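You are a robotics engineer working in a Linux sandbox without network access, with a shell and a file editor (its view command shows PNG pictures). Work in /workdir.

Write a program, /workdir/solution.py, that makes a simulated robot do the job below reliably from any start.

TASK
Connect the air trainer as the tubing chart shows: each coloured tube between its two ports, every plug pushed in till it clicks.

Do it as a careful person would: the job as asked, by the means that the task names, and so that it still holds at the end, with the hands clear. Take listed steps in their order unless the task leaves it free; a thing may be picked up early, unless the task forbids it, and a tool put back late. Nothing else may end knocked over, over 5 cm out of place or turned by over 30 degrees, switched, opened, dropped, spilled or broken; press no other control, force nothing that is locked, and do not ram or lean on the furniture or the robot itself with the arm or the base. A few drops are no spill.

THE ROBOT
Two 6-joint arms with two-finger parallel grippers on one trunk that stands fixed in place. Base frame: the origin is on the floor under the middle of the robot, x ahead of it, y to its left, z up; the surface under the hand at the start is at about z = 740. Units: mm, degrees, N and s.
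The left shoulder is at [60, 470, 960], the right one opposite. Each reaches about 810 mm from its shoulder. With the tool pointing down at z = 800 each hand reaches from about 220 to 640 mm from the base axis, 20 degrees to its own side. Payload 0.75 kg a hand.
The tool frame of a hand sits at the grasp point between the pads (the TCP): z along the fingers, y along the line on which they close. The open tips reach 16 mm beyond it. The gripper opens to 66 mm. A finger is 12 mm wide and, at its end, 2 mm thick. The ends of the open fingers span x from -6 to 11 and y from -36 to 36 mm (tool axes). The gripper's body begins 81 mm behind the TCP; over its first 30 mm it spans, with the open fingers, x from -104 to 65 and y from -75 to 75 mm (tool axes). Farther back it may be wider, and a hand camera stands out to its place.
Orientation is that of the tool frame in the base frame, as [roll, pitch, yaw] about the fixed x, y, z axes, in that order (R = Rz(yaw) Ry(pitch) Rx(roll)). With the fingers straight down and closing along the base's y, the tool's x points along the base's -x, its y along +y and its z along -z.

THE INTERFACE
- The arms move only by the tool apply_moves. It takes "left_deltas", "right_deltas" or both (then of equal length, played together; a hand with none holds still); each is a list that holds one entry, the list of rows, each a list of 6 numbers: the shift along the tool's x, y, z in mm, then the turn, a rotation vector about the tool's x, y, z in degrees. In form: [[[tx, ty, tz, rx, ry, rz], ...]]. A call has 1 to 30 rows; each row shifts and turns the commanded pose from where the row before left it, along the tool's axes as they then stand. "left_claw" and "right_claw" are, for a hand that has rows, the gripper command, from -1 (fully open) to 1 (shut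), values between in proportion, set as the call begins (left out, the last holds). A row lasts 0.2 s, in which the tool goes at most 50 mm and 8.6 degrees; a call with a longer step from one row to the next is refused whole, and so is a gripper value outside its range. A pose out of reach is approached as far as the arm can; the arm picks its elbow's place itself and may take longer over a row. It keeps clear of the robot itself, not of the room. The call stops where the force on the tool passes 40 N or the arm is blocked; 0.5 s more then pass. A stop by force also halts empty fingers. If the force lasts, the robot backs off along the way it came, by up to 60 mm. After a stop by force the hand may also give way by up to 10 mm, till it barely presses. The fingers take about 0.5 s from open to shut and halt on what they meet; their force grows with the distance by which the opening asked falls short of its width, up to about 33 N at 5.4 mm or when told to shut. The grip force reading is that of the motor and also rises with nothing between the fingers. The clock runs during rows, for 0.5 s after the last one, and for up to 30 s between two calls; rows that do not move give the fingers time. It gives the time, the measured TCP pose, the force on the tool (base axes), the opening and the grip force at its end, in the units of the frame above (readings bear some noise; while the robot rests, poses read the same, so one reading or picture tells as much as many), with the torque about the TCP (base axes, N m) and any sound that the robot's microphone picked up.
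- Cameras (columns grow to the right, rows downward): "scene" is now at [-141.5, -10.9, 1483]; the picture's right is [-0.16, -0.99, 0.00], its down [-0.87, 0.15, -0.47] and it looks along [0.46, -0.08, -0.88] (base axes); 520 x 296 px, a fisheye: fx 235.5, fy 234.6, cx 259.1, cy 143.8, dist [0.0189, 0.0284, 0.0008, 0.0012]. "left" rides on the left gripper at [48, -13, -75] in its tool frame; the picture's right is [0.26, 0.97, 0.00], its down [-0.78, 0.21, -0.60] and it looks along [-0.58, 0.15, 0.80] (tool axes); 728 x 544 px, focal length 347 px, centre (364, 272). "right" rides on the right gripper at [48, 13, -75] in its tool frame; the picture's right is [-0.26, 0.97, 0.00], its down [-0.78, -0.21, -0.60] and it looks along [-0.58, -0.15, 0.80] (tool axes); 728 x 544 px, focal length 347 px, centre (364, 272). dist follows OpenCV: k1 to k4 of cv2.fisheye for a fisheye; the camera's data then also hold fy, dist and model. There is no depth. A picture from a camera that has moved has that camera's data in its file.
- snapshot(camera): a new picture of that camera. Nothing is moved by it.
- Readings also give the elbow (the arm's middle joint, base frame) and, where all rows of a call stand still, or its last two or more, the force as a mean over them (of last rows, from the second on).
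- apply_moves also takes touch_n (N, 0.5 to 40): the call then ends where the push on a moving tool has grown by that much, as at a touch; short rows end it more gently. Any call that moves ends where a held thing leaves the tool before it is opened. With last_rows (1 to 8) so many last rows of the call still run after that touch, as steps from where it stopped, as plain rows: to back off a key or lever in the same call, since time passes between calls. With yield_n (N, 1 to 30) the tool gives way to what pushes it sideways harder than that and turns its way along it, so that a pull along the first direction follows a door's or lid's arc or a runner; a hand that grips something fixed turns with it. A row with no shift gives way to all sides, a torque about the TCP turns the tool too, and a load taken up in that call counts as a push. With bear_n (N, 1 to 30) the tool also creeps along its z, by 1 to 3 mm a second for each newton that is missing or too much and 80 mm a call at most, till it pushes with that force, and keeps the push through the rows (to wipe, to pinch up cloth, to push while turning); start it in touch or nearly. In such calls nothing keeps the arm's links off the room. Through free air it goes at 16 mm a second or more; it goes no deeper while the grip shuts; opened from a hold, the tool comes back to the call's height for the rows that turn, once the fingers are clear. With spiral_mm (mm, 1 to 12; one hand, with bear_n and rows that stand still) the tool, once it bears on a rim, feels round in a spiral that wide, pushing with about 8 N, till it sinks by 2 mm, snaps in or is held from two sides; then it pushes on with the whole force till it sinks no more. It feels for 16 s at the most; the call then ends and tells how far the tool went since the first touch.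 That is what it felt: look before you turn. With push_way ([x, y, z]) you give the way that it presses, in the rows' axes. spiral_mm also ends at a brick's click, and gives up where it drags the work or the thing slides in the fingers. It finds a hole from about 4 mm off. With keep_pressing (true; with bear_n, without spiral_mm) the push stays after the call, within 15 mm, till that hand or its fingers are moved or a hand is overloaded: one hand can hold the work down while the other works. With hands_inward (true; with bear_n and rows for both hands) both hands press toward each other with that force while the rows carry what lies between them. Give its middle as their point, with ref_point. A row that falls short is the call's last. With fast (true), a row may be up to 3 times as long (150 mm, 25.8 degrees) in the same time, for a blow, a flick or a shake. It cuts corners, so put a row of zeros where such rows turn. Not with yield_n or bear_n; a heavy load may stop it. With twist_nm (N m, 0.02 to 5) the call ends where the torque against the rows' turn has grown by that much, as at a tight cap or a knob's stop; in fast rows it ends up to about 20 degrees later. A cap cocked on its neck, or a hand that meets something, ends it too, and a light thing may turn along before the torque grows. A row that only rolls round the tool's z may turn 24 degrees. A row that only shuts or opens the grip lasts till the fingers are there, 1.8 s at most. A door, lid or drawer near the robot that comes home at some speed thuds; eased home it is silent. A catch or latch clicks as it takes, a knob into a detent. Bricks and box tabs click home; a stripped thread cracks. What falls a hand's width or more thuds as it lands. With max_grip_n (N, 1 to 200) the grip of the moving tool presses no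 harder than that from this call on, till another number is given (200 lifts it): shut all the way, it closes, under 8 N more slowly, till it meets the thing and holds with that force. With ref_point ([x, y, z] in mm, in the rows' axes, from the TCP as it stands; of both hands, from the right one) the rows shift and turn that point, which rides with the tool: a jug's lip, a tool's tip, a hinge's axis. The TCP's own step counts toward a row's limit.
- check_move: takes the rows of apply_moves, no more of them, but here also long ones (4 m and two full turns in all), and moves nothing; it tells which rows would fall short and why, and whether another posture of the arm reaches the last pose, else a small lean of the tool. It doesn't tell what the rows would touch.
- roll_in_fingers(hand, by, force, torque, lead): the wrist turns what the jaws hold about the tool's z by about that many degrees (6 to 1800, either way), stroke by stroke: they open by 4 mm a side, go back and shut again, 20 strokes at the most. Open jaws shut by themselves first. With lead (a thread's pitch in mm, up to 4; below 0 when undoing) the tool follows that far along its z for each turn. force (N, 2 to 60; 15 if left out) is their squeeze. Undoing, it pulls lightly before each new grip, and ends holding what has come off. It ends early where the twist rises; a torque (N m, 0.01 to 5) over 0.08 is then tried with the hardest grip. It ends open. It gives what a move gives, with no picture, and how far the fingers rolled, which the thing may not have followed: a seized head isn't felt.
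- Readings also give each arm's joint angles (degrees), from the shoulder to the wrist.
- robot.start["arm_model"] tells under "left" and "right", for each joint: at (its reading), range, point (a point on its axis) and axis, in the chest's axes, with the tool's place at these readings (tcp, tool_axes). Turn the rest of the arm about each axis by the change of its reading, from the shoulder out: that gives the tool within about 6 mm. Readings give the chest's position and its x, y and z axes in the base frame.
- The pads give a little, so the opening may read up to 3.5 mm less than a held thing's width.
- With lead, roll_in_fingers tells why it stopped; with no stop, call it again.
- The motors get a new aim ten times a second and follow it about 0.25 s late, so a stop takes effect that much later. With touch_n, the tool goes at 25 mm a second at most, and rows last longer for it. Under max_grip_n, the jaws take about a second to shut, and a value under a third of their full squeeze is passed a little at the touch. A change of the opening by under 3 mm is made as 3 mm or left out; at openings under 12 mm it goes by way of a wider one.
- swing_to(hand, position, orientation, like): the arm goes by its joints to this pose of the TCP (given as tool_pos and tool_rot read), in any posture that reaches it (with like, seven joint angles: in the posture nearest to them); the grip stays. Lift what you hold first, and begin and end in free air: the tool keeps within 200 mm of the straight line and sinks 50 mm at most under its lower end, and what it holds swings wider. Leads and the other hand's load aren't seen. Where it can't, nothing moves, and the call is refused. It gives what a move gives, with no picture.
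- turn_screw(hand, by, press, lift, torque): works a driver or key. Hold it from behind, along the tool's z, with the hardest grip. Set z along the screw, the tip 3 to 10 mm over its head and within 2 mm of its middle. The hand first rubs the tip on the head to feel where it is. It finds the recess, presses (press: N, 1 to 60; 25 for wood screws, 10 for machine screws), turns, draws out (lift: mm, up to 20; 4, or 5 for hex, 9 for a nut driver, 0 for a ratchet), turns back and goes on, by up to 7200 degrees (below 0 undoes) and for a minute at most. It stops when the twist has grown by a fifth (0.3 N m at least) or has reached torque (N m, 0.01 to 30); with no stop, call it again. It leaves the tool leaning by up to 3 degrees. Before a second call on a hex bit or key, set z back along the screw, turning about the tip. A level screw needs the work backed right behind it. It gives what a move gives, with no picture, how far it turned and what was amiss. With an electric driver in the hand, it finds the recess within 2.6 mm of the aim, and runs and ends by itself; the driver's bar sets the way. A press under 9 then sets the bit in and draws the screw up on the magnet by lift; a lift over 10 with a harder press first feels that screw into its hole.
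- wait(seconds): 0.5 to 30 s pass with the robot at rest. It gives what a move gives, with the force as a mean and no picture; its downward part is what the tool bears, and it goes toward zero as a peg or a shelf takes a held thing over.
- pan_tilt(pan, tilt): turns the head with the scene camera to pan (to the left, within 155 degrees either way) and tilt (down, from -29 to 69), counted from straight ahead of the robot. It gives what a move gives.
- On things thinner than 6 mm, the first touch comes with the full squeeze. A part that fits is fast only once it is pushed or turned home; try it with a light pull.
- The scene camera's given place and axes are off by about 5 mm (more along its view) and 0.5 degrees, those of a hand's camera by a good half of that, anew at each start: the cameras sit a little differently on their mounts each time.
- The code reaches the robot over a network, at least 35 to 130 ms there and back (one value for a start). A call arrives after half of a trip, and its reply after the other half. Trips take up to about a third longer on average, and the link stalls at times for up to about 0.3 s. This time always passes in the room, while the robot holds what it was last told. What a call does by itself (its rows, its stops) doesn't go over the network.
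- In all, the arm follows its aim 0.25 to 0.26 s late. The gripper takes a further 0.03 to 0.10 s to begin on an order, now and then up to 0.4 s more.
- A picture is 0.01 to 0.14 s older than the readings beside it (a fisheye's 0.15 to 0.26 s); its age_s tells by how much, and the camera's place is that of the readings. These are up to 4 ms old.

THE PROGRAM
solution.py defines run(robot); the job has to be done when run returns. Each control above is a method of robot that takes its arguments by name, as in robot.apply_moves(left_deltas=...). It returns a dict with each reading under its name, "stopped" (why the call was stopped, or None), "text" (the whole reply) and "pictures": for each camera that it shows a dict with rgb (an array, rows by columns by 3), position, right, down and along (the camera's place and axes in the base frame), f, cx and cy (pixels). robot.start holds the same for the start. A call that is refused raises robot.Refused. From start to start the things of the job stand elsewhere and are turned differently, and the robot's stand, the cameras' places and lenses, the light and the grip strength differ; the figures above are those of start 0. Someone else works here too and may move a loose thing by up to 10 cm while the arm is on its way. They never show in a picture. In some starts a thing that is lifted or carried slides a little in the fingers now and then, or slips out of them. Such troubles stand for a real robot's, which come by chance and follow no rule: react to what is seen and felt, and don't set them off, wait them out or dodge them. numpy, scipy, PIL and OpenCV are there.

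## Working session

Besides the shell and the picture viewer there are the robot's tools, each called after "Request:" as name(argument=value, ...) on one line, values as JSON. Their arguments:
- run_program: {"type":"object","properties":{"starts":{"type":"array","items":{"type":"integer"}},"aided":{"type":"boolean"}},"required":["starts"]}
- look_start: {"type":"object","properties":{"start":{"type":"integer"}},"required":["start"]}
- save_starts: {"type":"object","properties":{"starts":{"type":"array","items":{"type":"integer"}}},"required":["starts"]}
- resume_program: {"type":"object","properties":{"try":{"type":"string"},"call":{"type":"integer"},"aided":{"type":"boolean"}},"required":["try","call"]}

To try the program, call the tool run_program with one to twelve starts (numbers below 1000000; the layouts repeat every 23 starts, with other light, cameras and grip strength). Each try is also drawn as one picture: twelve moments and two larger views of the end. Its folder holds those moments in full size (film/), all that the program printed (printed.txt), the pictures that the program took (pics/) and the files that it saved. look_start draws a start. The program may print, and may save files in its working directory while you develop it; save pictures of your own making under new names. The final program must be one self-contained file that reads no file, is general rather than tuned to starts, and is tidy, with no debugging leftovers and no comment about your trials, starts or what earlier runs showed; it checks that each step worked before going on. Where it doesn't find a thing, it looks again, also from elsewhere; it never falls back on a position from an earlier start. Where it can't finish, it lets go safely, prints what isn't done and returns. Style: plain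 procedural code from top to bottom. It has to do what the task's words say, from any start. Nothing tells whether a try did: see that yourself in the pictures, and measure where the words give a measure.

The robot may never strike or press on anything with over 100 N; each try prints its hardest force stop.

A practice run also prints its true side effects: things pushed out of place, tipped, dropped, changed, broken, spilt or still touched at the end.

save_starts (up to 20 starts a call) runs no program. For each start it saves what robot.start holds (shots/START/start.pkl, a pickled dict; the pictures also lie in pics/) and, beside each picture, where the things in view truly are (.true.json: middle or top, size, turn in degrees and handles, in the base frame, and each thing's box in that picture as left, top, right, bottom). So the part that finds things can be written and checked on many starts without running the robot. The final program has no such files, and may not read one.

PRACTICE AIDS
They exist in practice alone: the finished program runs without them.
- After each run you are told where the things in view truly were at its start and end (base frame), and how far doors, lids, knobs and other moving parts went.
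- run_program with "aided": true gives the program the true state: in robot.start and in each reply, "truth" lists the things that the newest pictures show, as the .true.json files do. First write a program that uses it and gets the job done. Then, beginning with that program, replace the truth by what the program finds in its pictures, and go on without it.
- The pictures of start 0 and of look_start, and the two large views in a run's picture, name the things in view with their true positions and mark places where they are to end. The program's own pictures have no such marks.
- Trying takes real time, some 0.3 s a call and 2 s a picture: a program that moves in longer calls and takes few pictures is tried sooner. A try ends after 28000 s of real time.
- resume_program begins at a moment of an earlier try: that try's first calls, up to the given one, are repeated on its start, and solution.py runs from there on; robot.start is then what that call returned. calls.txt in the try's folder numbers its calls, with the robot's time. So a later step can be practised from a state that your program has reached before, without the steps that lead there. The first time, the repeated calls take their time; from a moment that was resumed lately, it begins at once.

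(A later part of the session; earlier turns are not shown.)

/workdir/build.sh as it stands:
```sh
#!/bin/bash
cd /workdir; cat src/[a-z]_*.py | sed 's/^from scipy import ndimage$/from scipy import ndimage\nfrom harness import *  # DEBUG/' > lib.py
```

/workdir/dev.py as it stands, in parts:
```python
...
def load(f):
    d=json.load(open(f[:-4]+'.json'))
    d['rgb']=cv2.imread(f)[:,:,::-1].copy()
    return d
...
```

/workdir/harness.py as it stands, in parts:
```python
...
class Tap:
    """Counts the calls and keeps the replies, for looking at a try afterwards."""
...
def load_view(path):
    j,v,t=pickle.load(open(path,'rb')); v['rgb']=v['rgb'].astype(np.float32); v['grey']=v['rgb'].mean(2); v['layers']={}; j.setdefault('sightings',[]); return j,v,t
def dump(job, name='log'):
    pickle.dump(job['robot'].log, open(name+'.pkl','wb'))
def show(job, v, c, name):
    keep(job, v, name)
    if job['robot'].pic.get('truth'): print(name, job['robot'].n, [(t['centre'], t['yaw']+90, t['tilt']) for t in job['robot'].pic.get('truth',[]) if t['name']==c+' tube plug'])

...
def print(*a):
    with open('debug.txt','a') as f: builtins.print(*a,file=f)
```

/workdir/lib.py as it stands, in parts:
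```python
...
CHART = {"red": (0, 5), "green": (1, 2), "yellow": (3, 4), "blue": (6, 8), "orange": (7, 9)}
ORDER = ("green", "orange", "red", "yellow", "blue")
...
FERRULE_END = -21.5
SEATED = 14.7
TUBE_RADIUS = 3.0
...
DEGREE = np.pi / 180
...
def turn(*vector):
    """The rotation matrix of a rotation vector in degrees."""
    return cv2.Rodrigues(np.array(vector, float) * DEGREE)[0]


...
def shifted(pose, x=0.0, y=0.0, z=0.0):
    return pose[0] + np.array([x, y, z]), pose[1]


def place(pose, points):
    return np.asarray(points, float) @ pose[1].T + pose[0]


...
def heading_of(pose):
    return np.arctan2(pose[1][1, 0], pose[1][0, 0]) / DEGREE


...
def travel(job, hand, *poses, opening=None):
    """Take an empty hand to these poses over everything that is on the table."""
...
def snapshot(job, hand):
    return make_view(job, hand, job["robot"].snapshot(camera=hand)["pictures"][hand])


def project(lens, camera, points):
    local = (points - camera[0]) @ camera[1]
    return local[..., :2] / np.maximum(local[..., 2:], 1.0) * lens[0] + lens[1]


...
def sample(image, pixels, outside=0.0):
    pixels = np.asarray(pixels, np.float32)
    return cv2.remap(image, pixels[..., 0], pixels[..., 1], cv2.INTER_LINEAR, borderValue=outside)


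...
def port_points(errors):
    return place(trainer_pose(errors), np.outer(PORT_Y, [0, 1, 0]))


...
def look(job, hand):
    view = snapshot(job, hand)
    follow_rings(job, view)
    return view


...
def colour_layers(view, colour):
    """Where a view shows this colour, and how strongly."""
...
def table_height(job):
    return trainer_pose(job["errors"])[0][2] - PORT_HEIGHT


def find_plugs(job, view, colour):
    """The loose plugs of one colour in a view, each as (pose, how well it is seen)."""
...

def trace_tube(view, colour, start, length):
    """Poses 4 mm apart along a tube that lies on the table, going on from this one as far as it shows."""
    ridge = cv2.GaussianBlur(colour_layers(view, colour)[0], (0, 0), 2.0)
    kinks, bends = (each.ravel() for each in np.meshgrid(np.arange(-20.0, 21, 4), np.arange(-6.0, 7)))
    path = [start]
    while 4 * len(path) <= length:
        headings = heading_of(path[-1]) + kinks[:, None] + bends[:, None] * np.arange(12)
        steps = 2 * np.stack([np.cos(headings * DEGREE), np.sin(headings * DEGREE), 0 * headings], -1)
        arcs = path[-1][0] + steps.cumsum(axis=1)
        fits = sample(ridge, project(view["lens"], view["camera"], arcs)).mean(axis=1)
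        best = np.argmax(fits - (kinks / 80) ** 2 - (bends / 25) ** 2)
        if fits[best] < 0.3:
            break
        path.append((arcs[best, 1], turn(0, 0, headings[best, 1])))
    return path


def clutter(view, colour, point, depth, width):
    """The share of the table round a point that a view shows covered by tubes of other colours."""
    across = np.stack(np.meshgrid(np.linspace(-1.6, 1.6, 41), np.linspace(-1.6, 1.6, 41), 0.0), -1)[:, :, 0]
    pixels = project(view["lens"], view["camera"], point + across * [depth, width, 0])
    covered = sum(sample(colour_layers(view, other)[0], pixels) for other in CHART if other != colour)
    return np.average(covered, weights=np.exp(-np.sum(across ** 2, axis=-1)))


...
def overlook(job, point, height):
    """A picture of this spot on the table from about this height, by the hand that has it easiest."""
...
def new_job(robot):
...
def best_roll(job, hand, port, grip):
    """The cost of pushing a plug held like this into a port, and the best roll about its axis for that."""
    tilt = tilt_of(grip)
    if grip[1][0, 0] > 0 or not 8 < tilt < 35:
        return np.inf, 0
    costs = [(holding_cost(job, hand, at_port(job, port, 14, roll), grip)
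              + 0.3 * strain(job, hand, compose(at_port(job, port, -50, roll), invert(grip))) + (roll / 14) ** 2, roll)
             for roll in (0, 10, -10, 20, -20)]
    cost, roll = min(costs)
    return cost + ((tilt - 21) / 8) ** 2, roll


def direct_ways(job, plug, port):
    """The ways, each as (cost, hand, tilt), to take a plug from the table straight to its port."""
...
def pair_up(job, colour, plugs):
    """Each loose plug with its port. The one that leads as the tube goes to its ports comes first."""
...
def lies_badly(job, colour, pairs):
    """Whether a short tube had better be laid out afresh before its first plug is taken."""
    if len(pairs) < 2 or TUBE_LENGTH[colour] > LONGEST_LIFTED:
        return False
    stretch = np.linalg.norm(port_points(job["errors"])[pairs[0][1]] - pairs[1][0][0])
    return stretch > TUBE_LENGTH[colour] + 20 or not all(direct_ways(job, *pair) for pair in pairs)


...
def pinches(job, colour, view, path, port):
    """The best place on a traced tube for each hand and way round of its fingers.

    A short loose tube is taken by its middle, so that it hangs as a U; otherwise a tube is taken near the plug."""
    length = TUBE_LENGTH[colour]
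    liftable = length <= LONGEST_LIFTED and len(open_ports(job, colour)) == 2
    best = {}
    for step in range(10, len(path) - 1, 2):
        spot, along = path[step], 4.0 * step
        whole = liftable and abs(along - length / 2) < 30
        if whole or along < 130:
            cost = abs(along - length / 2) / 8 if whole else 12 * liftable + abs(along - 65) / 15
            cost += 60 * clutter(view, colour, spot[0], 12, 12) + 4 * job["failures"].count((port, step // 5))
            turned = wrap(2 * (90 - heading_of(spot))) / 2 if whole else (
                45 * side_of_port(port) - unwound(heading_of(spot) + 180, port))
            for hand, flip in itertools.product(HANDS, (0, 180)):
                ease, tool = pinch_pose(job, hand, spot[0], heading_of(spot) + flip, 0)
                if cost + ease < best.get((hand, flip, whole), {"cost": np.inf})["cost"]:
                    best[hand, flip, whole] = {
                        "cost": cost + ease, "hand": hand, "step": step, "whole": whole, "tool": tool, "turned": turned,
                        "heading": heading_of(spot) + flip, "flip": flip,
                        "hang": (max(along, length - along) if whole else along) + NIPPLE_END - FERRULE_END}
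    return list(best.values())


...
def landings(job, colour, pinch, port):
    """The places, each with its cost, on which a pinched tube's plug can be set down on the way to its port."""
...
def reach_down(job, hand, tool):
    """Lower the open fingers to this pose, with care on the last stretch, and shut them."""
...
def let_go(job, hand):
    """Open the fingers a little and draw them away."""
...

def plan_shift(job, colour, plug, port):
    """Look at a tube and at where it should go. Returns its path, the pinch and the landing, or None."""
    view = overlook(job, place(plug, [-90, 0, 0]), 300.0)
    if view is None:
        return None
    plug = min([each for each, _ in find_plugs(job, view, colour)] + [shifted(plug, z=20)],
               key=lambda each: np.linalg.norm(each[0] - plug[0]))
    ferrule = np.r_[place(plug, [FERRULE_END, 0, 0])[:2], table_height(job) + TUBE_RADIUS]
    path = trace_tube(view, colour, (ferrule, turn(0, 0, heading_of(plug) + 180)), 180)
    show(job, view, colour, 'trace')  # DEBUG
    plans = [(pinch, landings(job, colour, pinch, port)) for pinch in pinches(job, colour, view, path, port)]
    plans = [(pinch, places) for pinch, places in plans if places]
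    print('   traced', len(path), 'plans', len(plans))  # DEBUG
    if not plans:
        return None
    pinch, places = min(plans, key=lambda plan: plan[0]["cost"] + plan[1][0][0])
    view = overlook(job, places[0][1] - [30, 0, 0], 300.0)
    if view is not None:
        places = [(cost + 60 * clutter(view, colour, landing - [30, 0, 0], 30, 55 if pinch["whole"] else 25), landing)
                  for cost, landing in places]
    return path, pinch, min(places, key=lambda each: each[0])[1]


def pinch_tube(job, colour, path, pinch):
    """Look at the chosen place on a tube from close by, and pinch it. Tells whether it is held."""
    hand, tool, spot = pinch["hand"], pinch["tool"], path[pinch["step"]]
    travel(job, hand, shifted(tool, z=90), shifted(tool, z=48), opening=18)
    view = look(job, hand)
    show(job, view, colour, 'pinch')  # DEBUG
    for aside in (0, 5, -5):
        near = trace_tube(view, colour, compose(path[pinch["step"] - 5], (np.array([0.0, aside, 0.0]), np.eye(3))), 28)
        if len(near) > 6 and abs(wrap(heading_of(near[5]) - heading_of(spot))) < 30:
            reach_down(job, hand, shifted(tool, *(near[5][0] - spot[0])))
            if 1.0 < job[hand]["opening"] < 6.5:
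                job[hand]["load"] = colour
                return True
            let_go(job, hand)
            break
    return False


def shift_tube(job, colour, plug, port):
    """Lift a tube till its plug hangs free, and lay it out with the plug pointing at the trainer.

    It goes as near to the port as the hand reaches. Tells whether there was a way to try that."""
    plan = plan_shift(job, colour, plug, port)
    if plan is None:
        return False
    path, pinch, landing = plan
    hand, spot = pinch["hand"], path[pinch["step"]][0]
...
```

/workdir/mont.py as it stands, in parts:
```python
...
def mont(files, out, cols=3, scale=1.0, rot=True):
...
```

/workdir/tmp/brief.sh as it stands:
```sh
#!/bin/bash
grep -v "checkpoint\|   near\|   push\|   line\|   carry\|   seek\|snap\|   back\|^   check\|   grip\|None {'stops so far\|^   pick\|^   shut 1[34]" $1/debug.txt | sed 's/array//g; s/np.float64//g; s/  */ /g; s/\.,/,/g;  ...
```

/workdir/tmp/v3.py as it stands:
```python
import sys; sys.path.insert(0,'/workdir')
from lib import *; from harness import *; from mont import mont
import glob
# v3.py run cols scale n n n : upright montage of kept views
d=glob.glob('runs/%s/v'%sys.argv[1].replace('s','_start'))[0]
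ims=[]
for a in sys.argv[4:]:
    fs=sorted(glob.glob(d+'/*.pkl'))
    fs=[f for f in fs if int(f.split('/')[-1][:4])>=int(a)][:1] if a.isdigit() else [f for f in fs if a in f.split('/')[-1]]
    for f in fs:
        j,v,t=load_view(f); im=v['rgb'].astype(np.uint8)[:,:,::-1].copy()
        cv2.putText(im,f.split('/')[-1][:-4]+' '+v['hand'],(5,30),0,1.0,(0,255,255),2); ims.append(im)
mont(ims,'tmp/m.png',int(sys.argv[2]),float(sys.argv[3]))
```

```bash
cd /workdir && df -h . | tail -1; du -sh runs; cat > tmp/plan1.py <<'E'
import pickle,sys,time,types; sys.path.insert(0,'/workdir')
import lib
from lib import *
import builtins; print=builtins.print
L=pickle.load(open('tmp/lay.pkl','rb'))
lib.clutter=lambda *a:0
def U(a,b,length):
    ha,hb=heading_of(a),heading_of(b)
    da=a[1][:2,0]; db=b[1][:2,0]
    A=a[0][:2]-21.5*da; B=b[0][:2]-21.5*db; t=np.linspace(0,1,400)[:,None]
    for k in range(20,400,2):
        P=(1-t)**3*A+3*t*(1-t)**2*(A-k*da)+3*t*t*(1-t)*(B-k*db)+t**3*B
        S=np.r_[0,np.linalg.norm(np.diff(P,axis=0),axis=1).cumsum()]
        if S[-1]>length: break
    out=[]
    for s in np.arange(0,181,4):
        i=min(np.searchsorted(S,s),398); d=P[i+1]-P[i]
        out.append((np.r_[P[i],743],turn(0,0,np.arctan2(d[1],d[0])/DEGREE)))
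    return out
for s in range(23):
    l=L[s]; fx,by=l.get('port',{1:(519,213)}.get(s,(519,163)))
    job=new_job(types.SimpleNamespace(start=pickle.load(open('shots/%d/start.pkl'%s,'rb'))))
    job['errors'][:2]=fx-520,by-150
    line='%2d %d %d'%(s,fx,by); T=0
    for c in ORDER:
        plugs=[(np.r_[p[:2],747.5],turn(0,0,h)) for p,h in l['plugs'][c]]
        if len(plugs)<2: line+=' %s?'%c[0]; continue
        line+=' |'+c[0]
        for k in range(4):
            pairs=pair_up(job,c,plugs)
            if not lies_badly(job,c,pairs):
                line+=' '+'/'.join('%s%.0f'%(w[1][0],w[0]) if w else 'X' for w in [min(direct_ways(job,*p),default=None) for p in pairs]); break
            t=time.time()
            path=U(pairs[0][0],pairs[1][0],270); port=pairs[0][1]
            plans=[(p,landings(job,c,p,port)) for p in pinches(job,c,None,path,port)]
            plans=[p for p in plans if p[1]]; T=max(T,time.time()-t)
            if not plans: line+=' NOPLAN'; break
            p,pl=min(plans,key=lambda plan: plan[0]["cost"] + plan[1][0][0]); ld=pl[0][1]
            line+=' %s%s>%d,%d'%(p['hand'][0].upper(),'' if p['whole'] else 'n',ld[0]-fx,ld[1]-port_points(job['errors'])[list(CHART[c]),1].mean())
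            plugs=[(np.array([ld[0]-30,ld[1]+d,747.5]),np.eye(3)) for d in (38,-38)]
    print(line,'%.1fs'%T)
E
time python3 tmp/plan1.py
```

```text
/dev/vda        252G  3.7G   78G   5% /
1.4G	runs
 0 519 63 |g l0/l0 |o r1/r1 |r l0/r0 |y R>-85,0 r0/l1 |b L>-85,40 r0/r0 2.2s
 1 519 213 |g l1/l1 |o R>-85,0 r0/r1 |r l1/l0 |y R>-85,0 l0/l0 |b L>-85,0 r0/l1 1.8s
 2 519 113 |g l0/l0 |o r1/r0 |r l0/r1 |y R>-85,0 l1/l0 |b L>-85,0 r0/r0 1.8s
 3 569 63 |g l1/l0 |o r0/r1 r? |y R>-85,0 r2/l2 |b L>-85,80 r0/r0 3.1s
 4 519 163 |g l0/l0 |o r1/r0 |r l1/l1 |y R>-85,0 l0/l0 |b L>-85,0 r1/r0 1.9s
 5 519 213 |g l1/l1 |o r0/r1 |r l1/r9 |y R>-85,0 l0/l0 b? 1.7s
 6 519 63 |g l0/l0 |o r1/r0 |r l0/r0 |y R>-85,0 r0/l1 |b L>-85,40 r0/r0 2.3s
 7 519 163 |g l1/l1 |o r0/r0 |r l1/l1 |y L>-85,0 l0/l0 |b L>-85,0 r1/r0 1.5s
 8 519 163 |g l0/l0 |o R>-85,0 r0/r0 |r l1/l1 |y R>-85,0 l0/l0 |b L>-85,0 r1/r0 2.2s
 9 569 213 |g l3/l1 |o r2/r0 |r l0/l9 |y R>-85,-40 l0/l0 |b L>-85,0 r0/l4 2.6s
10 519 113 |g l1/l0 |o r0/r0 |r l0/r1 |y R>-85,0 l1/l0 b? 1.0s
11 519 163 |g l0/l1 |o r0/r0 |r l1/r2 |y R>-85,0 l0/l0 |b L>-85,0 r1/r0 1.8s
12 519 113 |g l0/l0 |o r1/r1 |r l0/r1 |y R>-85,0 l1/l0 |b L>-85,0 r0/r0 2.1s
13 519 163 |g l0/l0 |o r0/r0 |r l1/l1 |y R>-85,0 l0/l0 b? 1.3s
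14 519 113 |g l0/l0 |o r0/r0 |r l0/r1 y? |b L>-85,0 r0/r0 1.7s
15 519 113 |g l0/l0 |o r0/r0 |r l0/r1 |y R>-85,0 l1/l0 |b L>-85,0 r0/r0 1.7s
16 519 163 |g l0/l1 |o r0/r0 |r l1/l2 |y R>-85,0 l0/l0 |b L>-85,0 r1/r0 1.4s
17 469 213 g? |o r0/r0 |r l1/l0 |y Rn>-85,19 l0/l0 |b L>-70,0 r0/l0 0.9s
18 519 213 |g l1/l1 |o r0/r1 |r l1/l0 |y L>-85,0 l0/l0 |b L>-85,0 r0/l1 1.9s
19 519 63 |g l0/l0 |o r1/r1 |r l0/r0 |y R>-85,0 r0/l1 |b L>-85,40 r0/r0 2.3s
20 519 113 |g l0/l0 |o r0/r0 |r l0/r1 |y R>-85,0 l1/l0 |b L>-85,0 r0/r0 2.0s
21 519 263 |g l2/l0 |o r2/l1 r? y? |b L>-85,0 r0/l0 1.3s
22 519 213 |g l1/l0 |o r0/r2 |r l1/l0 |y L>-85,0 l0/l0 |b L>-85,0 r0/l1 2.0s
real	1m8.854s
user	1m8.796s
sys	0m0.078s
```

```bash
cd /workdir && cat > dev_solution.py <<'E'
import sys, builtins, traceback
sys.path.insert(0, '/workdir')
import lib, harness
def run(robot):
    tap = harness.Tap(robot)
    try:
        lib.run(tap)
        robot.snapshot(camera='scene')
    except Exception:
        builtins.print(traceback.format_exc()[-900:])
    finally:
        harness.dump(tap.job)
        t = open('debug.txt').read()
        builtins.print('FILLED', len(tap.job['filled']), tap.job['unsure'] or '', {k: t.count(k) for k in ('FAILED stuck', 'FAILED missed', 'FAILED pinch', 'FAILED shift', '   shift', 'SNAG', 'LOST', 'NOT SEATED', 'NOT FOUND', 'Broke', 'pop', 'thud', 'back 0') if k in t})
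E
cp dev_solution.py solution.py; rm -rf runs/00[0-9]_*/pics runs/01[0-8]_*/pics
```

```text
(no output)
```

Request:
run_program(starts=[1,2,4,17])

```text
start 1: the program ran to its end; ended at 639 s after 530 calls; force stops 0; side effects: none; picture: runs/026_start1/film.png
truly, at the start (base frame, mm): red link tube middle [309.0, 86.0, 743.0]; red tube plug middle [423.0, 183.0, 747.0], turned -80.0 degrees; red tube plug middle [450.0, 35.0, 747.0], turned -80.0 degrees; green link tube middle [362.0, 308.0, 745.0]; green tube plug middle [451.0, 337.0, 747.0], turned -94.0 degrees; green tube plug middle [450.0, 268.0, 747.0], turned -93.0 degrees; yellow link tube middle [295.0, -225.0, 743.0]; yellow tube plug middle [373.0, -172.0, 747.0], turned -77.0 degrees; yellow tube plug middle [389.0, -238.0, 747.0], turned -77.0 degrees; blue link tube middle [370.0, 386.0, 744.0]; blue tube plug middle [447.0, 455.0, 747.0], turned -64.0 degrees; blue tube plug middle [463.0, 392.0, 748.0], turned -65.0 degrees; orange link tube middle [287.0, -1.0, 744.0]; orange tube plug middle [382.0, 59.0, 747.0], turned -76.0 degrees; orange tube plug middle [399.0, -7.0, 747.0], turned -75.0 degrees
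truly, at the end (base frame, mm): red link tube middle [403.0, 218.0, 757.0]; red tube plug middle [509.0, 63.0, 780.0], turned -90.0 degrees; green link tube middle [422.0, 279.0, 767.0]; green tube plug middle [509.0, 318.0, 780.0], turned -90.0 degrees; green tube plug middle [509.0, 238.0, 780.0], turned -90.0 degrees; yellow link tube middle [430.0, 148.0, 772.0]; yellow tube plug middle [509.0, 109.0, 780.0], turned -90.0 degrees; yellow tube plug middle [509.0, 187.0, 780.0], turned -89.0 degrees; blue link tube middle [418.0, -38.0, 773.0]; blue tube plug middle [509.0, -97.0, 780.0], turned 90.0 degrees; blue tube plug middle [509.0, 17.0, 780.0], turned 90.0 degrees; orange link tube middle [412.0, -116.0, 765.0]; orange tube plug middle [509.0, -203.0, 780.0], turned 90.0 degrees; orange tube plug middle [509.0, -29.0, 780.0], turned 90.0 degrees; start valve button middle [567.0, 213.0, 830.0], slid to -0.0 (shut 0.0, open 5.0)
truly, parts that move: start valve button slides from 0 (shut) to 5 (open) mm: -0 at the start, -0 to -0 on the way, -0 at the end
FILLED 10  {'FAILED missed': 1, '   shift': 4}

start 2: the program ran to its end; ended at 509 s after 454 calls; force stops 0; side effects: none; picture: runs/026_start2/film.png
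truly, at the start (base frame, mm): red link tube middle [332.0, 32.0, 743.0]; red tube plug middle [479.0, 58.0, 747.0], turned -110.0 degrees; red tube plug middle [428.0, -83.0, 747.0], turned -110.0 degrees; green link tube middle [363.0, 146.0, 743.0]; green tube plug middle [452.0, 178.0, 747.0], turned -91.0 degrees; green tube plug middle [451.0, 110.0, 747.0], turned -91.0 degrees; yellow link tube middle [322.0, -275.0, 743.0]; yellow tube plug middle [416.0, -265.0, 747.0], turned -105.0 degrees; yellow tube plug middle [399.0, -331.0, 747.0], turned -105.0 degrees; blue link tube middle [288.0, 344.0, 743.0]; blue tube plug middle [385.0, 369.0, 747.0], turned -96.0 degrees; blue tube plug middle [378.0, 301.0, 747.0], turned -96.0 degrees; orange link tube middle [290.0, -182.0, 743.0]; orange tube plug middle [392.0, -134.0, 747.0], turned -82.0 degrees; orange tube plug middle [401.0, -202.0, 747.0], turned -82.0 degrees; start valve button middle [567.0, 113.0, 830.0], slid to -0.0 (shut 0.0, open 5.0)
truly, at the end (base frame, mm): red link tube middle [402.0, 117.0, 757.0]; red tube plug middle [509.0, 272.0, 780.0], turned -90.0 degrees; green link tube middle [422.0, 178.0, 767.0]; green tube plug middle [509.0, 218.0, 780.0], turned -90.0 degrees; green tube plug middle [509.0, 138.0, 780.0], turned -90.0 degrees; yellow link tube middle [424.0, 49.0, 761.0]; yellow tube plug middle [509.0, 87.0, 780.0], turned -91.0 degrees; yellow tube plug middle [509.0, 9.0, 780.0], turned -90.0 degrees; blue link tube middle [421.0, -143.0, 762.0]; blue tube plug middle [509.0, -197.0, 780.0], turned -90.0 degrees; orange link tube middle [430.0, -230.0, 779.0]; orange tube plug middle [509.0, -303.0, 780.0], turned -90.0 degrees
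truly, parts that move: start valve button slides from 0 (shut) to 5 (open) mm: -0 at the start, -0 to -0 on the way, -0 at the end
FILLED 10  {'   shift': 2}

start 4: the program ran to its end; ended at 822 s after 691 calls; force stops 0; side effects: none; picture: runs/026_start4/film.png
truly, at the start (base frame, mm): red link tube middle [329.0, 142.0, 744.0]; red tube plug middle [479.0, 153.0, 747.0], turned -117.0 degrees; red tube plug middle [411.0, 18.0, 747.0], turned -114.0 degrees; green link tube middle [307.0, 94.0, 745.0]; green tube plug middle [378.0, 164.0, 747.0], turned -63.0 degrees; green tube plug middle [399.0, 92.0, 748.0], turned -68.0 degrees; yellow link tube middle [366.0, -252.0, 743.0]; yellow tube plug middle [460.0, -235.0, 747.0], turned -100.0 degrees; yellow tube plug middle [447.0, -302.0, 747.0], turned -100.0 degrees; blue link tube middle [335.0, 433.0, 743.0]; blue tube plug middle [433.0, 452.0, 747.0], turned -99.0 degrees; blue tube plug middle [422.0, 385.0, 747.0], turned -99.0 degrees; orange link tube middle [299.0, -169.0, 743.0]; orange tube plug middle [382.0, -94.0, 747.0], turned -65.0 degrees; orange tube plug middle [410.0, -155.0, 747.0], turned -65.0 degrees; start valve button middle [567.0, 163.0, 830.0], slid to -0.0 (shut 0.0, open 5.0)
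truly, at the end (base frame, mm): red link tube middle [418.0, 186.0, 763.0]; red tube plug middle [509.0, 322.0, 780.0], turned -90.0 degrees; red tube plug middle [509.0, 13.0, 780.0], turned -91.0 degrees; green link tube middle [426.0, 225.0, 768.0]; green tube plug middle [509.0, 268.0, 780.0], turned -90.0 degrees; green tube plug middle [509.0, 188.0, 780.0], turned -90.0 degrees; yellow link tube middle [422.0, 102.0, 772.0]; yellow tube plug middle [509.0, 137.0, 780.0], turned -90.0 degrees; yellow tube plug middle [509.0, 59.0, 780.0], turned -90.0 degrees; blue link tube middle [419.0, -91.0, 764.0]; blue tube plug middle [509.0, -33.0, 780.0], turned -90.0 degrees; blue tube plug middle [510.0, -147.0, 780.0], turned -90.0 degrees; orange link tube middle [432.0, -180.0, 777.0]; orange tube plug middle [509.0, -79.0, 780.0], turned -89.0 degrees; orange tube plug middle [509.0, -253.0, 780.0], turned -90.0 degrees
truly, parts that move: start valve button slides from 0 (shut) to 5 (open) mm: -0 at the start, -0 to -0 on the way, -0 at the end
FILLED 10  {'FAILED stuck': 4, 'FAILED missed': 2, 'FAILED pinch': 1, '   shift': 5, 'back 0': 1}

start 17: the program ran to its end; ended at 571 s after 472 calls; force stops 0; side effects: none; picture: runs/026_start17/film.png
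truly, at the start (base frame, mm): red link tube middle [279.0, 132.0, 743.0]; red tube plug middle [418.0, 187.0, 747.0], turned -98.0 degrees; red tube plug middle [396.0, 39.0, 747.0], turned -98.0 degrees; green link tube middle [242.0, 301.0, 743.0]; yellow link tube middle [275.0, -198.0, 745.0]; yellow tube plug middle [357.0, -154.0, 748.0], turned -82.0 degrees; yellow tube plug middle [369.0, -217.0, 747.0], turned -84.0 degrees; blue link tube middle [306.0, 439.0, 743.0]; blue tube plug middle [387.0, 497.0, 747.0], turned -74.0 degrees; blue tube plug middle [406.0, 432.0, 747.0], turned -74.0 degrees; orange link tube middle [302.0, -125.0, 743.0]; orange tube plug middle [380.0, -45.0, 747.0], turned -60.0 degrees; orange tube plug middle [413.0, -105.0, 747.0], turned -63.0 degrees; start valve button middle [517.0, 213.0, 830.0], slid to -0.0 (shut 0.0, open 5.0); tubing chart middle [695.0, 128.0, 873.0], turned -94.0 degrees
truly, at the end (base frame, mm): red link tube middle [353.0, 217.0, 757.0]; red tube plug middle [459.0, 63.0, 780.0], turned -90.0 degrees; green link tube middle [372.0, 278.0, 767.0]; green tube plug middle [459.0, 318.0, 780.0], turned -90.0 degrees; green tube plug middle [459.0, 238.0, 780.0], turned -90.0 degrees; yellow link tube middle [374.0, 141.0, 765.0]; yellow tube plug middle [459.0, 187.0, 780.0], turned -90.0 degrees; yellow tube plug middle [459.0, 109.0, 780.0], turned -90.0 degrees; blue link tube middle [369.0, -41.0, 767.0]; blue tube plug middle [459.0, 17.0, 780.0], turned -91.0 degrees; blue tube plug middle [459.0, -97.0, 780.0], turned -89.0 degrees; orange link tube middle [364.0, -108.0, 787.0]; orange tube plug middle [459.0, -29.0, 780.0], turned -90.0 degrees; orange tube plug middle [459.0, -203.0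, 780.0], turned -90.0 degrees
truly, parts that move: start valve button slides from 0 (shut) to 5 (open) mm: -0 at the start, -0 to -0 on the way, -0 at the end
FILLED 10  {'FAILED pinch': 1, '   shift': 3}
```

```bash
cd /workdir; cp lib.py tmp/lib_026.py; cat > tmp/ends.py <<'E'
import sys,glob,cv2,numpy as np
# ends.py run : last scene picture of each start of a run, enlarged
ims=[]
for d in sorted(glob.glob('runs/%s_start*'%sys.argv[1]),key=lambda d:int(d.split('start')[1])):
    fs=sorted(glob.glob(d+'/film/*'))
    im=cv2.imread(d+'/film.png'); ims.append((d,im,fs))
print(ims[0][1].shape, ims[0][2][-3:])
E
python3 tmp/ends.py 026; tmp/brief.sh runs/026_start4; echo; tmp/brief.sh runs/026_start17 | grep -B3 -A3 FAILED;  tmp/brief.sh runs/026_start1 | grep  "shift\|FAILED\|haul\|shut"
```

```text
(1000, 1280, 3) ['runs/026_start1/film/09_498s.png', 'runs/026_start1/film/10_583s.png', 'runs/026_start1/film/11_639s.png']
trainer [515.9 165. 780.3] 0.42023542622142546
green call 45 [[372, 163, 749], 27, 1, [394, 91, 746], 24, 2] [0.1, 1, 'left', 21]
green call 83 [[420, 98, 746], -54, 2] [0.5, 2, 'left', 21]
orange call 124 [[ 407, -155, 749], 26, 9, [379, -93, 750], 25, 7] [0.9, 9, 'right', 21]
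orange call 162 [[381, -94, 752], 57, 7] [0.6, 7, 'right', 21]
 FAILED missed
orange call 187 [[438, -75, 748], 40, 7] [1.0, 7, 'right', 13]
red call 221 [[479, 156, 748], -90, 0, [392, 83, 748], -90, 5] [20.6, 5, 'left', 21]
red call 257 [[500, 137, 746], -81, 0] []
 traced 4 plans 0
yellow call 262 [[ 457, -232, 750], -11, 3, [ 445, -299, 749], -10, 4] [28.1, 4, 'right', 28]
 traced 46 plans 4
 shift right whole 136 [ 314.3 -238.5 743.1] 79 11 cost 0.1 to [431. 0.3 740.1]
 shut 2.5 miss [-1. 0.2 0.7 0. 0.2 0.3]
yellow call 289 [[404, 17, 747], -6, 3, [375, 8, 748], 56, 4] [0.0, 3, 'left', 21]
 FAILED missed
yellow call 342 [[419, 137, 750], 0, 3, [395, -5, 749], -33, 4] [0.8, 3, 'left', 28]
yellow call 375 [[392, -6, 749], -54, 4] [0.0, 4, 'left', 21]
blue call 408 [[415, 386, 750], -9, 8, [425, 453, 748], -9, 6] [32.7, 6, 'left', 13]
 traced 46 plans 4
 shift left whole 136 [271.7 430.9 743. ] 287 -17 cost 1.5 to [431.2 -27.7 740. ]
 shut 2.5 miss [ 1.4 -1.3 0.8 -0.1 -0.3 0. ]
blue call 438 [[ 394, -100, 747], -22, 8, [416, -65, 747], -30, 6] [0.0, 8, 'right', 21]
blue call 472 [[432, -59, 746], 39, 6] [0.5, 6, 'right', 21]
red call 522 [[501, 136, 748], -82, 0] []
 traced 40 plans 1
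 shift left near 80 [476.9 233.2 743. ] 306 99 cost 2.2 to [431.2 304.2 740. ]
 shut 2.3 miss [-0. 0.1 1.4 -0. 0.1 -0.1]
red call 546 [[404, 292, 749], 70, 0] [0.5, 0, 'left', 21]
 FAILED stuck
red call 562 [[403, 291, 754], 64, 0] [1.0, 0, 'left', 13]
 FAILED stuck
red call 576 [[402, 290, 754], 66, 0] [1.4, 0, 'left', 28]
 traced 21 plans 2
 shift left near 64 [362.3 216.3 743.1] -112 -23 cost 0.2 to [431.3 324.1 740.1]
 shut 1.9 miss [ 0.8 -0.2 3.6 -0. -0.1 0.1]
red call 599 [[405, 305, 749], 40, 0] [1.4, 0, 'left', 28]
 FAILED stuck
red call 614 [[407, 308, 751], 38, 0] [3.5, 0, 'left', 21]
 FAILED stuck
red call 629 [[409, 307, 752], 36, 0] [4.0, 0, 'left', 13]
 traced 22 plans 2
 shift left near 64 [344.3 254. 743.1] -123 -12 cost 0.1 to [431.3 324.2 740.1]
 shut 0.2 miss [-0.3 0.4 0.3 0.3 -0.1 -0.3]
 FAILED pinch
red call 644 [[406, 310, 751], 42, 0] [4.0, 0, 'left', 13]
All five tubes are connected.

yellow call 254 [[ 356, -155, 749], 15, 3, [ 375, -214, 749], 15, 4] []
 traced 46 plans 6
 shift right whole 136 [ 229.8 -222.8 743.1] -73 -17 cost 2.1 to [402.7 152.3 740.1]
 FAILED pinch
yellow call 265 [[ 356, -156, 748], 16, 3, [ 375, -215, 751], 15, 4] []
 traced 46 plans 6
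 shift right whole 144 [ 233.9 -230.1 743.1] -54 -36 cost 2.1 to [402.7 152.3 740.1]
 shift right whole 136 [240.8 -42.4 742.8] 350 -80 cost 0.1 to [ 430. -113.8 739.8]
 shut 2.4 miss [-0.6 -1. 0.2 -0.6 -0.2 0.3]
 shift right whole 136 [412.9 -42.9 742.7] 282 -12 cost 0.2 to [ 429.9 -113.9 739.7]
 shut 2.4 miss [ 0.1 -0.3 -0.3 -0. 0. 0.1]
 haul [414. -48.5 936.6] lag 2.7 [5.6 5.9 0.5]
 shift right whole 136 [ 237.1 -251.9 742.8] -68 -22 cost 1.4 to [445. 149.6 739.8]
 shut 2.8 miss [-0.1 2.3 1.5 0.1 -0.1 0.4]
 haul [440.1 137.3 984.5] lag 1.4 [-4.6 -7.2 -1.5]
 FAILED missed
 shift left whole 112 [391.4 286.9 742.8] -135 45 cost 4.0 to [430. 1.7 739.8]
 shut 1.3 miss [-0.2 0.7 0.7 0.2 0. 0. ]
 haul [ 413.6 112.9 1007.3] lag 3.9 [-5.7 5.8 -3. ]
 haul [ 427.3 4.1 1010. ] lag 1.9 [-5.5 6.6 -2.5]
 haul [375.8 62. 813.4] lag 1.9 [ 3.3 -7.8 -1.8]
 haul [395.1 48.4 813.4] lag 2.0 [ 4.4 -7.3 -2.1]
```

View /workdir/runs/026_start4/film.png

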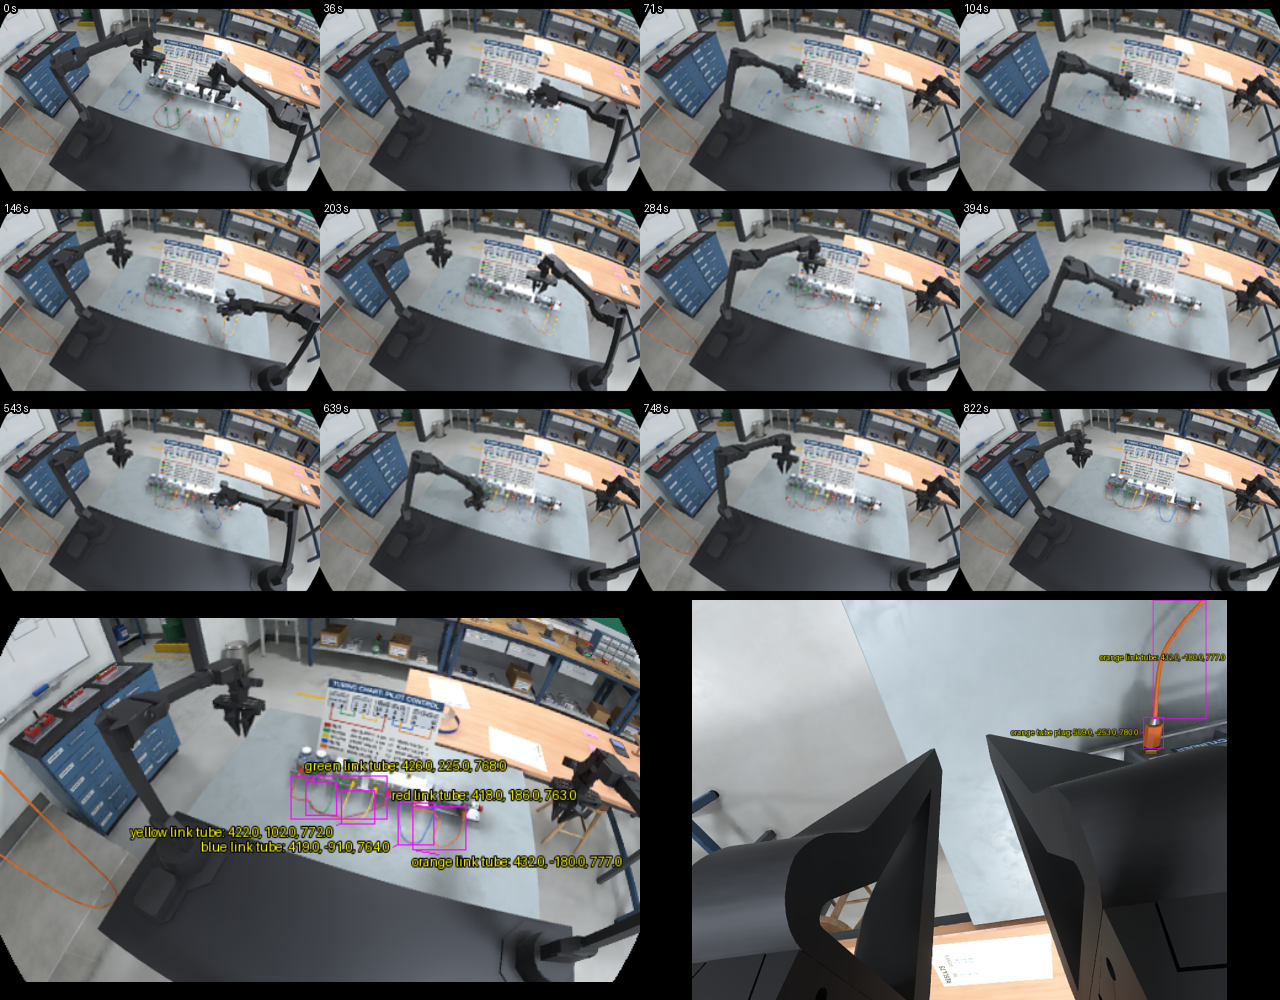

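```bash
cd /workdir && awk '/red call 546/,/red call 576/' runs/026_start4/debug.txt | sed 's/np.float64//g; s/array//g' | cut -c1-140; awk '/red call 599/,/red call 614/' runs/026_start4/debug.txt | sed 's/np.float64//g; s/array//g' | cut -c1-140; python3 tmp/v3.py 026s4 4 0.55 44 82 220 257 259 524 546 548 553 601 606 632
```

```text
red call 546 [(([404., 292., 749.]), 70, 0)] [((0.5), 0, 'left', 21)]
   pick left [403.4 291.5 750.8] 69 change [-0.7 -0.6  2.1  0.   0.  -1.1] match 1.00
   shut 13.9 miss [-0.2  0.5 -0.5 -0.1 -0.2  0.2]
   grip [-0.9 -0.5  2.  -1.1 19.3 -0.7]
   FAILED stuck
checkpoint c559 at call 559
red call 562 [(([403., 291., 754.]), 64, 0)] [((1.0), 0, 'left', 13)]
   pick left [402.4 291.7 749.9] 62 change [-0.3  0.7 -3.6  0.   0.  -2. ] match 0.94
   shut 14.7 miss [-0.5  0.8 -0.2  0.3  0.4  0.1]
   FAILED stuck
checkpoint c573 at call 573
red call 576 [(([402., 290., 754.]), 66, 0)] [((1.4), 0, 'left', 28)]
red call 599 [(([405., 305., 749.]), 40, 0)] [((1.4), 0, 'left', 28)]
   pick left [404.2 305.  750.2] 38 change [-0.5  0.1  1.1  0.   0.  -1.9] match 1.00
   shut 13.9 miss [ 0.1  0.6  0.2  0.1 -0.1  0.1]
   grip [-1.5 -0.5  1.2 -0.5 18.3 -0.2]
   FAILED stuck
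checkpoint c611 at call 611
red call 614 [(([407., 308., 751.]), 38, 0)] [((3.5), 0, 'left', 21)]
```

View /workdir/tmp/m.png

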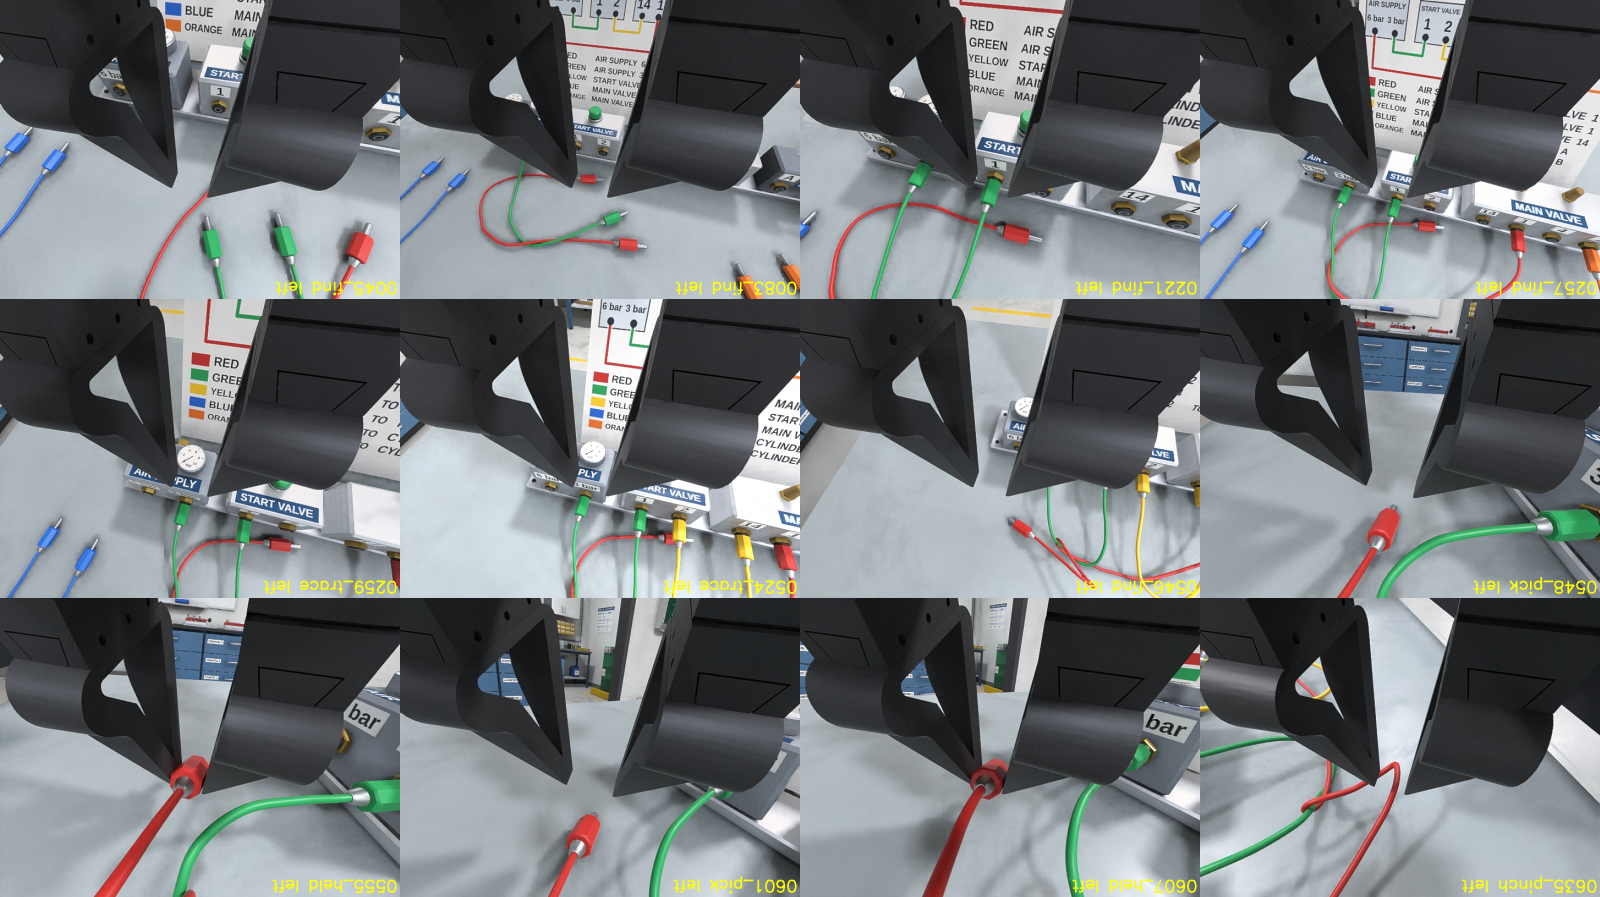

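```bash
cd /workdir && f() { sed 's/np.float64//g; s/array//g' | cut -c1-150; }; awk '/orange call 162/,/FAILED/' runs/026_start4/debug.txt | f; awk '/yellow call 289/,/FAILED/' runs/026_start4/debug.txt | f | grep -v "push\|back" ; grep -B8 "FAILED missed" runs/026_start1/debug.txt | f; ls runs/026_start1/v | grep -B3 check | head -5; python3 tmp/v3.py 026s4 4 0.55 170 175 ; cp tmp/m.png tmp/m1.png; python3 tmp/v3.py 026s17 4 0.55 256 261 ; python3 -c "
import cv2,numpy as np
a=cv2.imread('tmp/m1.png');b=cv2.imread('tmp/m.png');cv2.imwrite('tmp/m.png',np.hstack([a[:,:800],b[:,:800]]))"
```

```text
orange call 162 [(([381., -94., 752.]), 57, 7)] [((0.6), 7, 'right', 21)]
   pick right [380.8 -95.  748.9] 57 change [ 0.3 -0.6 -3.1  0.   0.  -0.2] match 0.99
   shut 13.9 miss [-0.2  0.4 -0.7 -0.   0.2 -0. ]
   grip [0.4 0.4 0.7 0.  0.8 0. ]
   check [7] {7: 0.0}
   FAILED missed
yellow call 289 [(([404.,  17., 747.]), -6, 3), (([375.,   8., 748.]), 56, 4)] [((0.0), 3, 'left', 21)]
   pick left [402.6  17.4 749.8] -5 change [-1.8  0.1  2.4  0.   0.   1.2] match 1.00
   shut 13.9 miss [ 0.7 -0.3  0.1 -0.2 -0.1 -0.3]
   grip [-1.2 -0.3  0.   1.1  2.9 -0.3]
   line -38 True grip change [ -0.5  -0.2  -2.   -0.6 -10.4   0.9] tip [-38.4  -0.2  -0.4]
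   line -24 True grip change [-0.2 -0.   0.1 -0.4  0.2  0.2] tip [-25.   -0.9  -3.6]
   near -2.5 [-3.4 -1.3 -0.2] [-3.5  3.7 -0.2]
   near 2.5 [ 0.4 -0.1 -0.2] [-6.2  3.1  1.1]
   seek 2.0 [ 3.8 -0.1  1.2] [-3.2 -1.3 -2.7]
   check [3] {2: 14.7, 3: 0.0}
   FAILED missed
   push 22.0 [0. 0.] [14.8  1.   1. ] [-28.3   5.8  -1.6] [0.  0.1 0. ] 1
checkpoint c362 at call 362
yellow call 365 [(([407., 178., 755.]), 104, 3)] [((2.2), 3, 'left', 21)]
   pick left [407.7 175.7 754.1] 105 change [ 0.7 -2.  -1.2  0.   0.   0.9] match 0.99
   shut 14.8 miss [ 0.9 -0.3  1.  -0.2 -0.3 -0. ]
   grip [ 3.3  0.3 -4.2 -3.2 13.6 -0.6]
   line -38 True grip change [-0.6 -0.   0.5 -3.8  0.3  0.6] tip [-37.8   2.7  -3.5]
   check [3] {2: 15.1, 3: 0.0, 4: 14.7}
   FAILED missed
0375_held.pkl
0380_line.pkl
0382_line.pkl
0389_check.pkl
--
```

View /workdir/tmp/m.png

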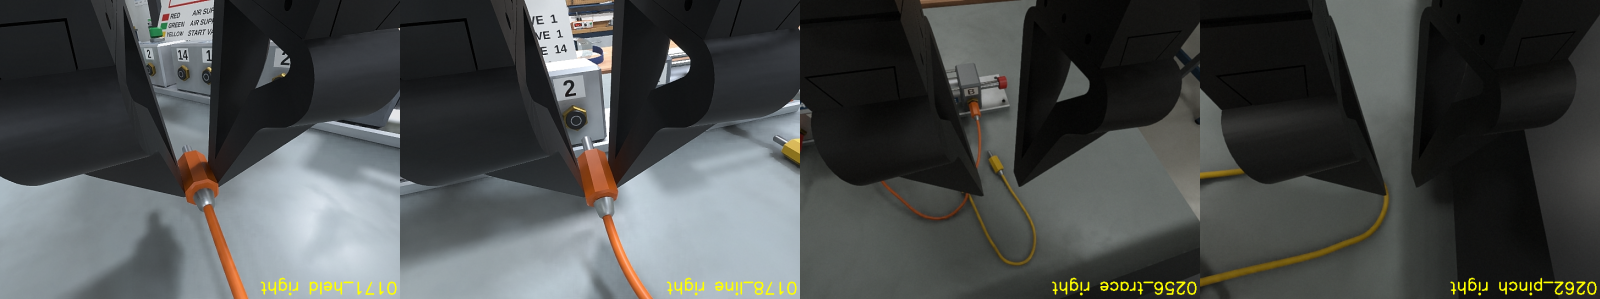

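```bash
cd /workdir && cat > tmp/ed.py <<'E'
def sub(path, old, new):
    path='/workdir/src/'+path; s=open(path).read(); assert s.count(old)==1,(path,old,s.count(old)); open(path,'w').write(s.replace(old,new))
def between(path, a, b, new):
    path='/workdir/src/'+path; s=open(path).read(); i=s.index(a); j=s.index(b,i) if b else len(s); open(path,'w').write(s[:i]+new+s[j:])
E
python3 - <<'E'
import sys; sys.path.insert(0,'/workdir/tmp')
from ed import *
sub('f_plan.py','if grip[1][0, 0] > 0 or not 8 < tilt < 35:','if not -3 < tilt < 44:')
between('d_see.py','def trace_tube','def clutter','''def tube_share(view, colour, points):
    """How well each of these points on the table lies on the middle of a tube of this colour."""
    return sample(cv2.GaussianBlur(colour_layers(view, colour)[0], (0, 0), 2.5), project(view["lens"], view["camera"], points))


def trace_tube(view, colour, start, length):
    """Poses 4 mm apart along a tube that lies on the table, going on from this one as far as it shows."""
    kinks, bends = (each.ravel() for each in np.meshgrid(np.arange(-20.0, 21, 4), np.arange(-6.0, 7)))
    path = [start]
    while 4 * len(path) <= length:
        headings = heading_of(path[-1]) + kinks[:, None] + bends[:, None] * np.arange(24)
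        steps = 2 * np.stack([np.cos(headings * DEGREE), np.sin(headings * DEGREE), 0 * headings], -1)
        arcs = path[-1][0] + steps.cumsum(axis=1)
        shares = tube_share(view, colour, arcs)
        fits = np.maximum(shares[:, :12].mean(axis=1), shares.mean(axis=1))
        best = np.argmax(fits - (kinks / 80) ** 2 - (bends / 25) ** 2)
        if fits[best] < 0.25:
            break
        path.append((arcs[best, 1], turn(0, 0, headings[best, 1])))
    return path


def tube_shift(view, colour, stretch):
    """How far sideways a view shows a stretch of tube from where it was traced. None if it isn't near there."""
    shifts = np.outer(np.arange(-12, 12.1, 0.5), stretch[len(stretch) // 2][1][:, 1])
    fits = tube_share(view, colour, shifts[:, None] + [spot[0] for spot in stretch]).mean(axis=1)
    return shifts[ndimage.gaussian_filter1d(fits, 3).argmax()] if fits.max() > 0.35 else None


''')
between('g_act.py','def pinch_tube','def shift_tube','''def pinch_tube(job, colour, path, pinch):
    """Look at the chosen place on a tube from close by, and pinch it. Tells whether it is held."""
    hand, tool, step = pinch["hand"], pinch["tool"], pinch["step"]
    travel(job, hand, shifted(tool, z=90), shifted(tool, z=48), opening=18)
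    view = look(job, hand)
    show(job, view, colour, 'pinch')  # DEBUG
    shift = tube_shift(view, colour, path[step - 4:step + 5])
    print('   aside', shift)  # DEBUG
    if shift is None:
        return False
    reach_down(job, hand, shifted(tool, *shift))
    if 1.0 < job[hand]["opening"] < 6.5:
        job[hand]["load"] = colour
        return True
    let_go(job, hand)
    return False


''')
sub('f_plan.py','for step in range(10, len(path) - 1, 2):','for step in range(10, len(path) - 4, 2):')
sub('f_plan.py','''            cost += 60 * clutter(view, colour, spot[0], 12, 12) + 4 * job["failures"].count((port, step // 5))
''','''            cost += 60 * clutter(view, colour, spot[0], 12, 12) + 10 * (tube_share(view, colour, spot[0][None, None]).item() < 0.4)
            cost += 4 * job["failures"].count((port, step // 5))
''')
between('g_act.py','def plan_shift','    pinch, places = min(plans','''def plan_shift(job, colour, plug, port):
    """Look at a tube and at where it should go. Returns its path, the pinch and the landing, or None."""
    plans = []
    for offset in ((0, 0, 0), (0, 70, 0), (0, -70, 0)):
        view = None if plans else overlook(job, place(plug, [-90, 0, 0]) + offset, 300.0)
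        if view is not None:
            plug = min([each for each, _ in find_plugs(job, view, colour)] + [shifted(plug, z=20)],
                       key=lambda each: np.linalg.norm(each[0] - plug[0]))
            ferrule = np.r_[place(plug, [FERRULE_END, 0, 0])[:2], table_height(job) + TUBE_RADIUS]
            path = trace_tube(view, colour, (ferrule, turn(0, 0, heading_of(plug) + 180)), 184)
            show(job, view, colour, 'trace')  # DEBUG
            plans = [(pinch, landings(job, colour, pinch, port)) for pinch in pinches(job, colour, view, path, port)]
            plans = [(pinch, places) for pinch, places in plans if places]
            print('   traced', len(path), 'plans', len(plans))  # DEBUG
    if not plans:
        return None
''')
E
./build.sh; cat > tmp/t1.py <<'E'
import sys,glob,time; sys.path.insert(0,'/workdir')
from lib import *; from harness import load_view; from mont import mont
import builtins,re; print=builtins.print
ims=[]
for d in sorted(glob.glob('runs/%s_start*'%sys.argv[1])):
    log=[(int(m.group(2)),m.group(1)) for m in re.finditer(r'(\w+) call (\d+)',open(d+'/debug.txt').read()) if m.group(1) in CHART]
    for f in sorted(glob.glob(d+'/v/*trace.pkl')):
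        n=int(f.split('/')[-1][:4]); colour=[c for k,c in log if k<=n][-1]
        job,view,_=load_view(f); im=view['rgb'].astype(np.uint8)[:,:,::-1].copy(); t=time.time()
        for plug,q in find_plugs(job,view,colour):
            ferrule = np.r_[place(plug, [FERRULE_END, 0, 0])[:2], table_height(job) + TUBE_RADIUS]
            path = trace_tube(view, colour, (ferrule, turn(0, 0, heading_of(plug) + 180)), 184)
            for p in path: cv2.circle(im,tuple(project(view['lens'],view['camera'],p[0]).round().astype(int).tolist()),1,(255,255,255),-1)
        ims.append(im[:330,160:560])
mont(ims,'tmp/m.png',6,0.66)
E
python3 tmp/t1.py 026
```

```text
(no output)
```

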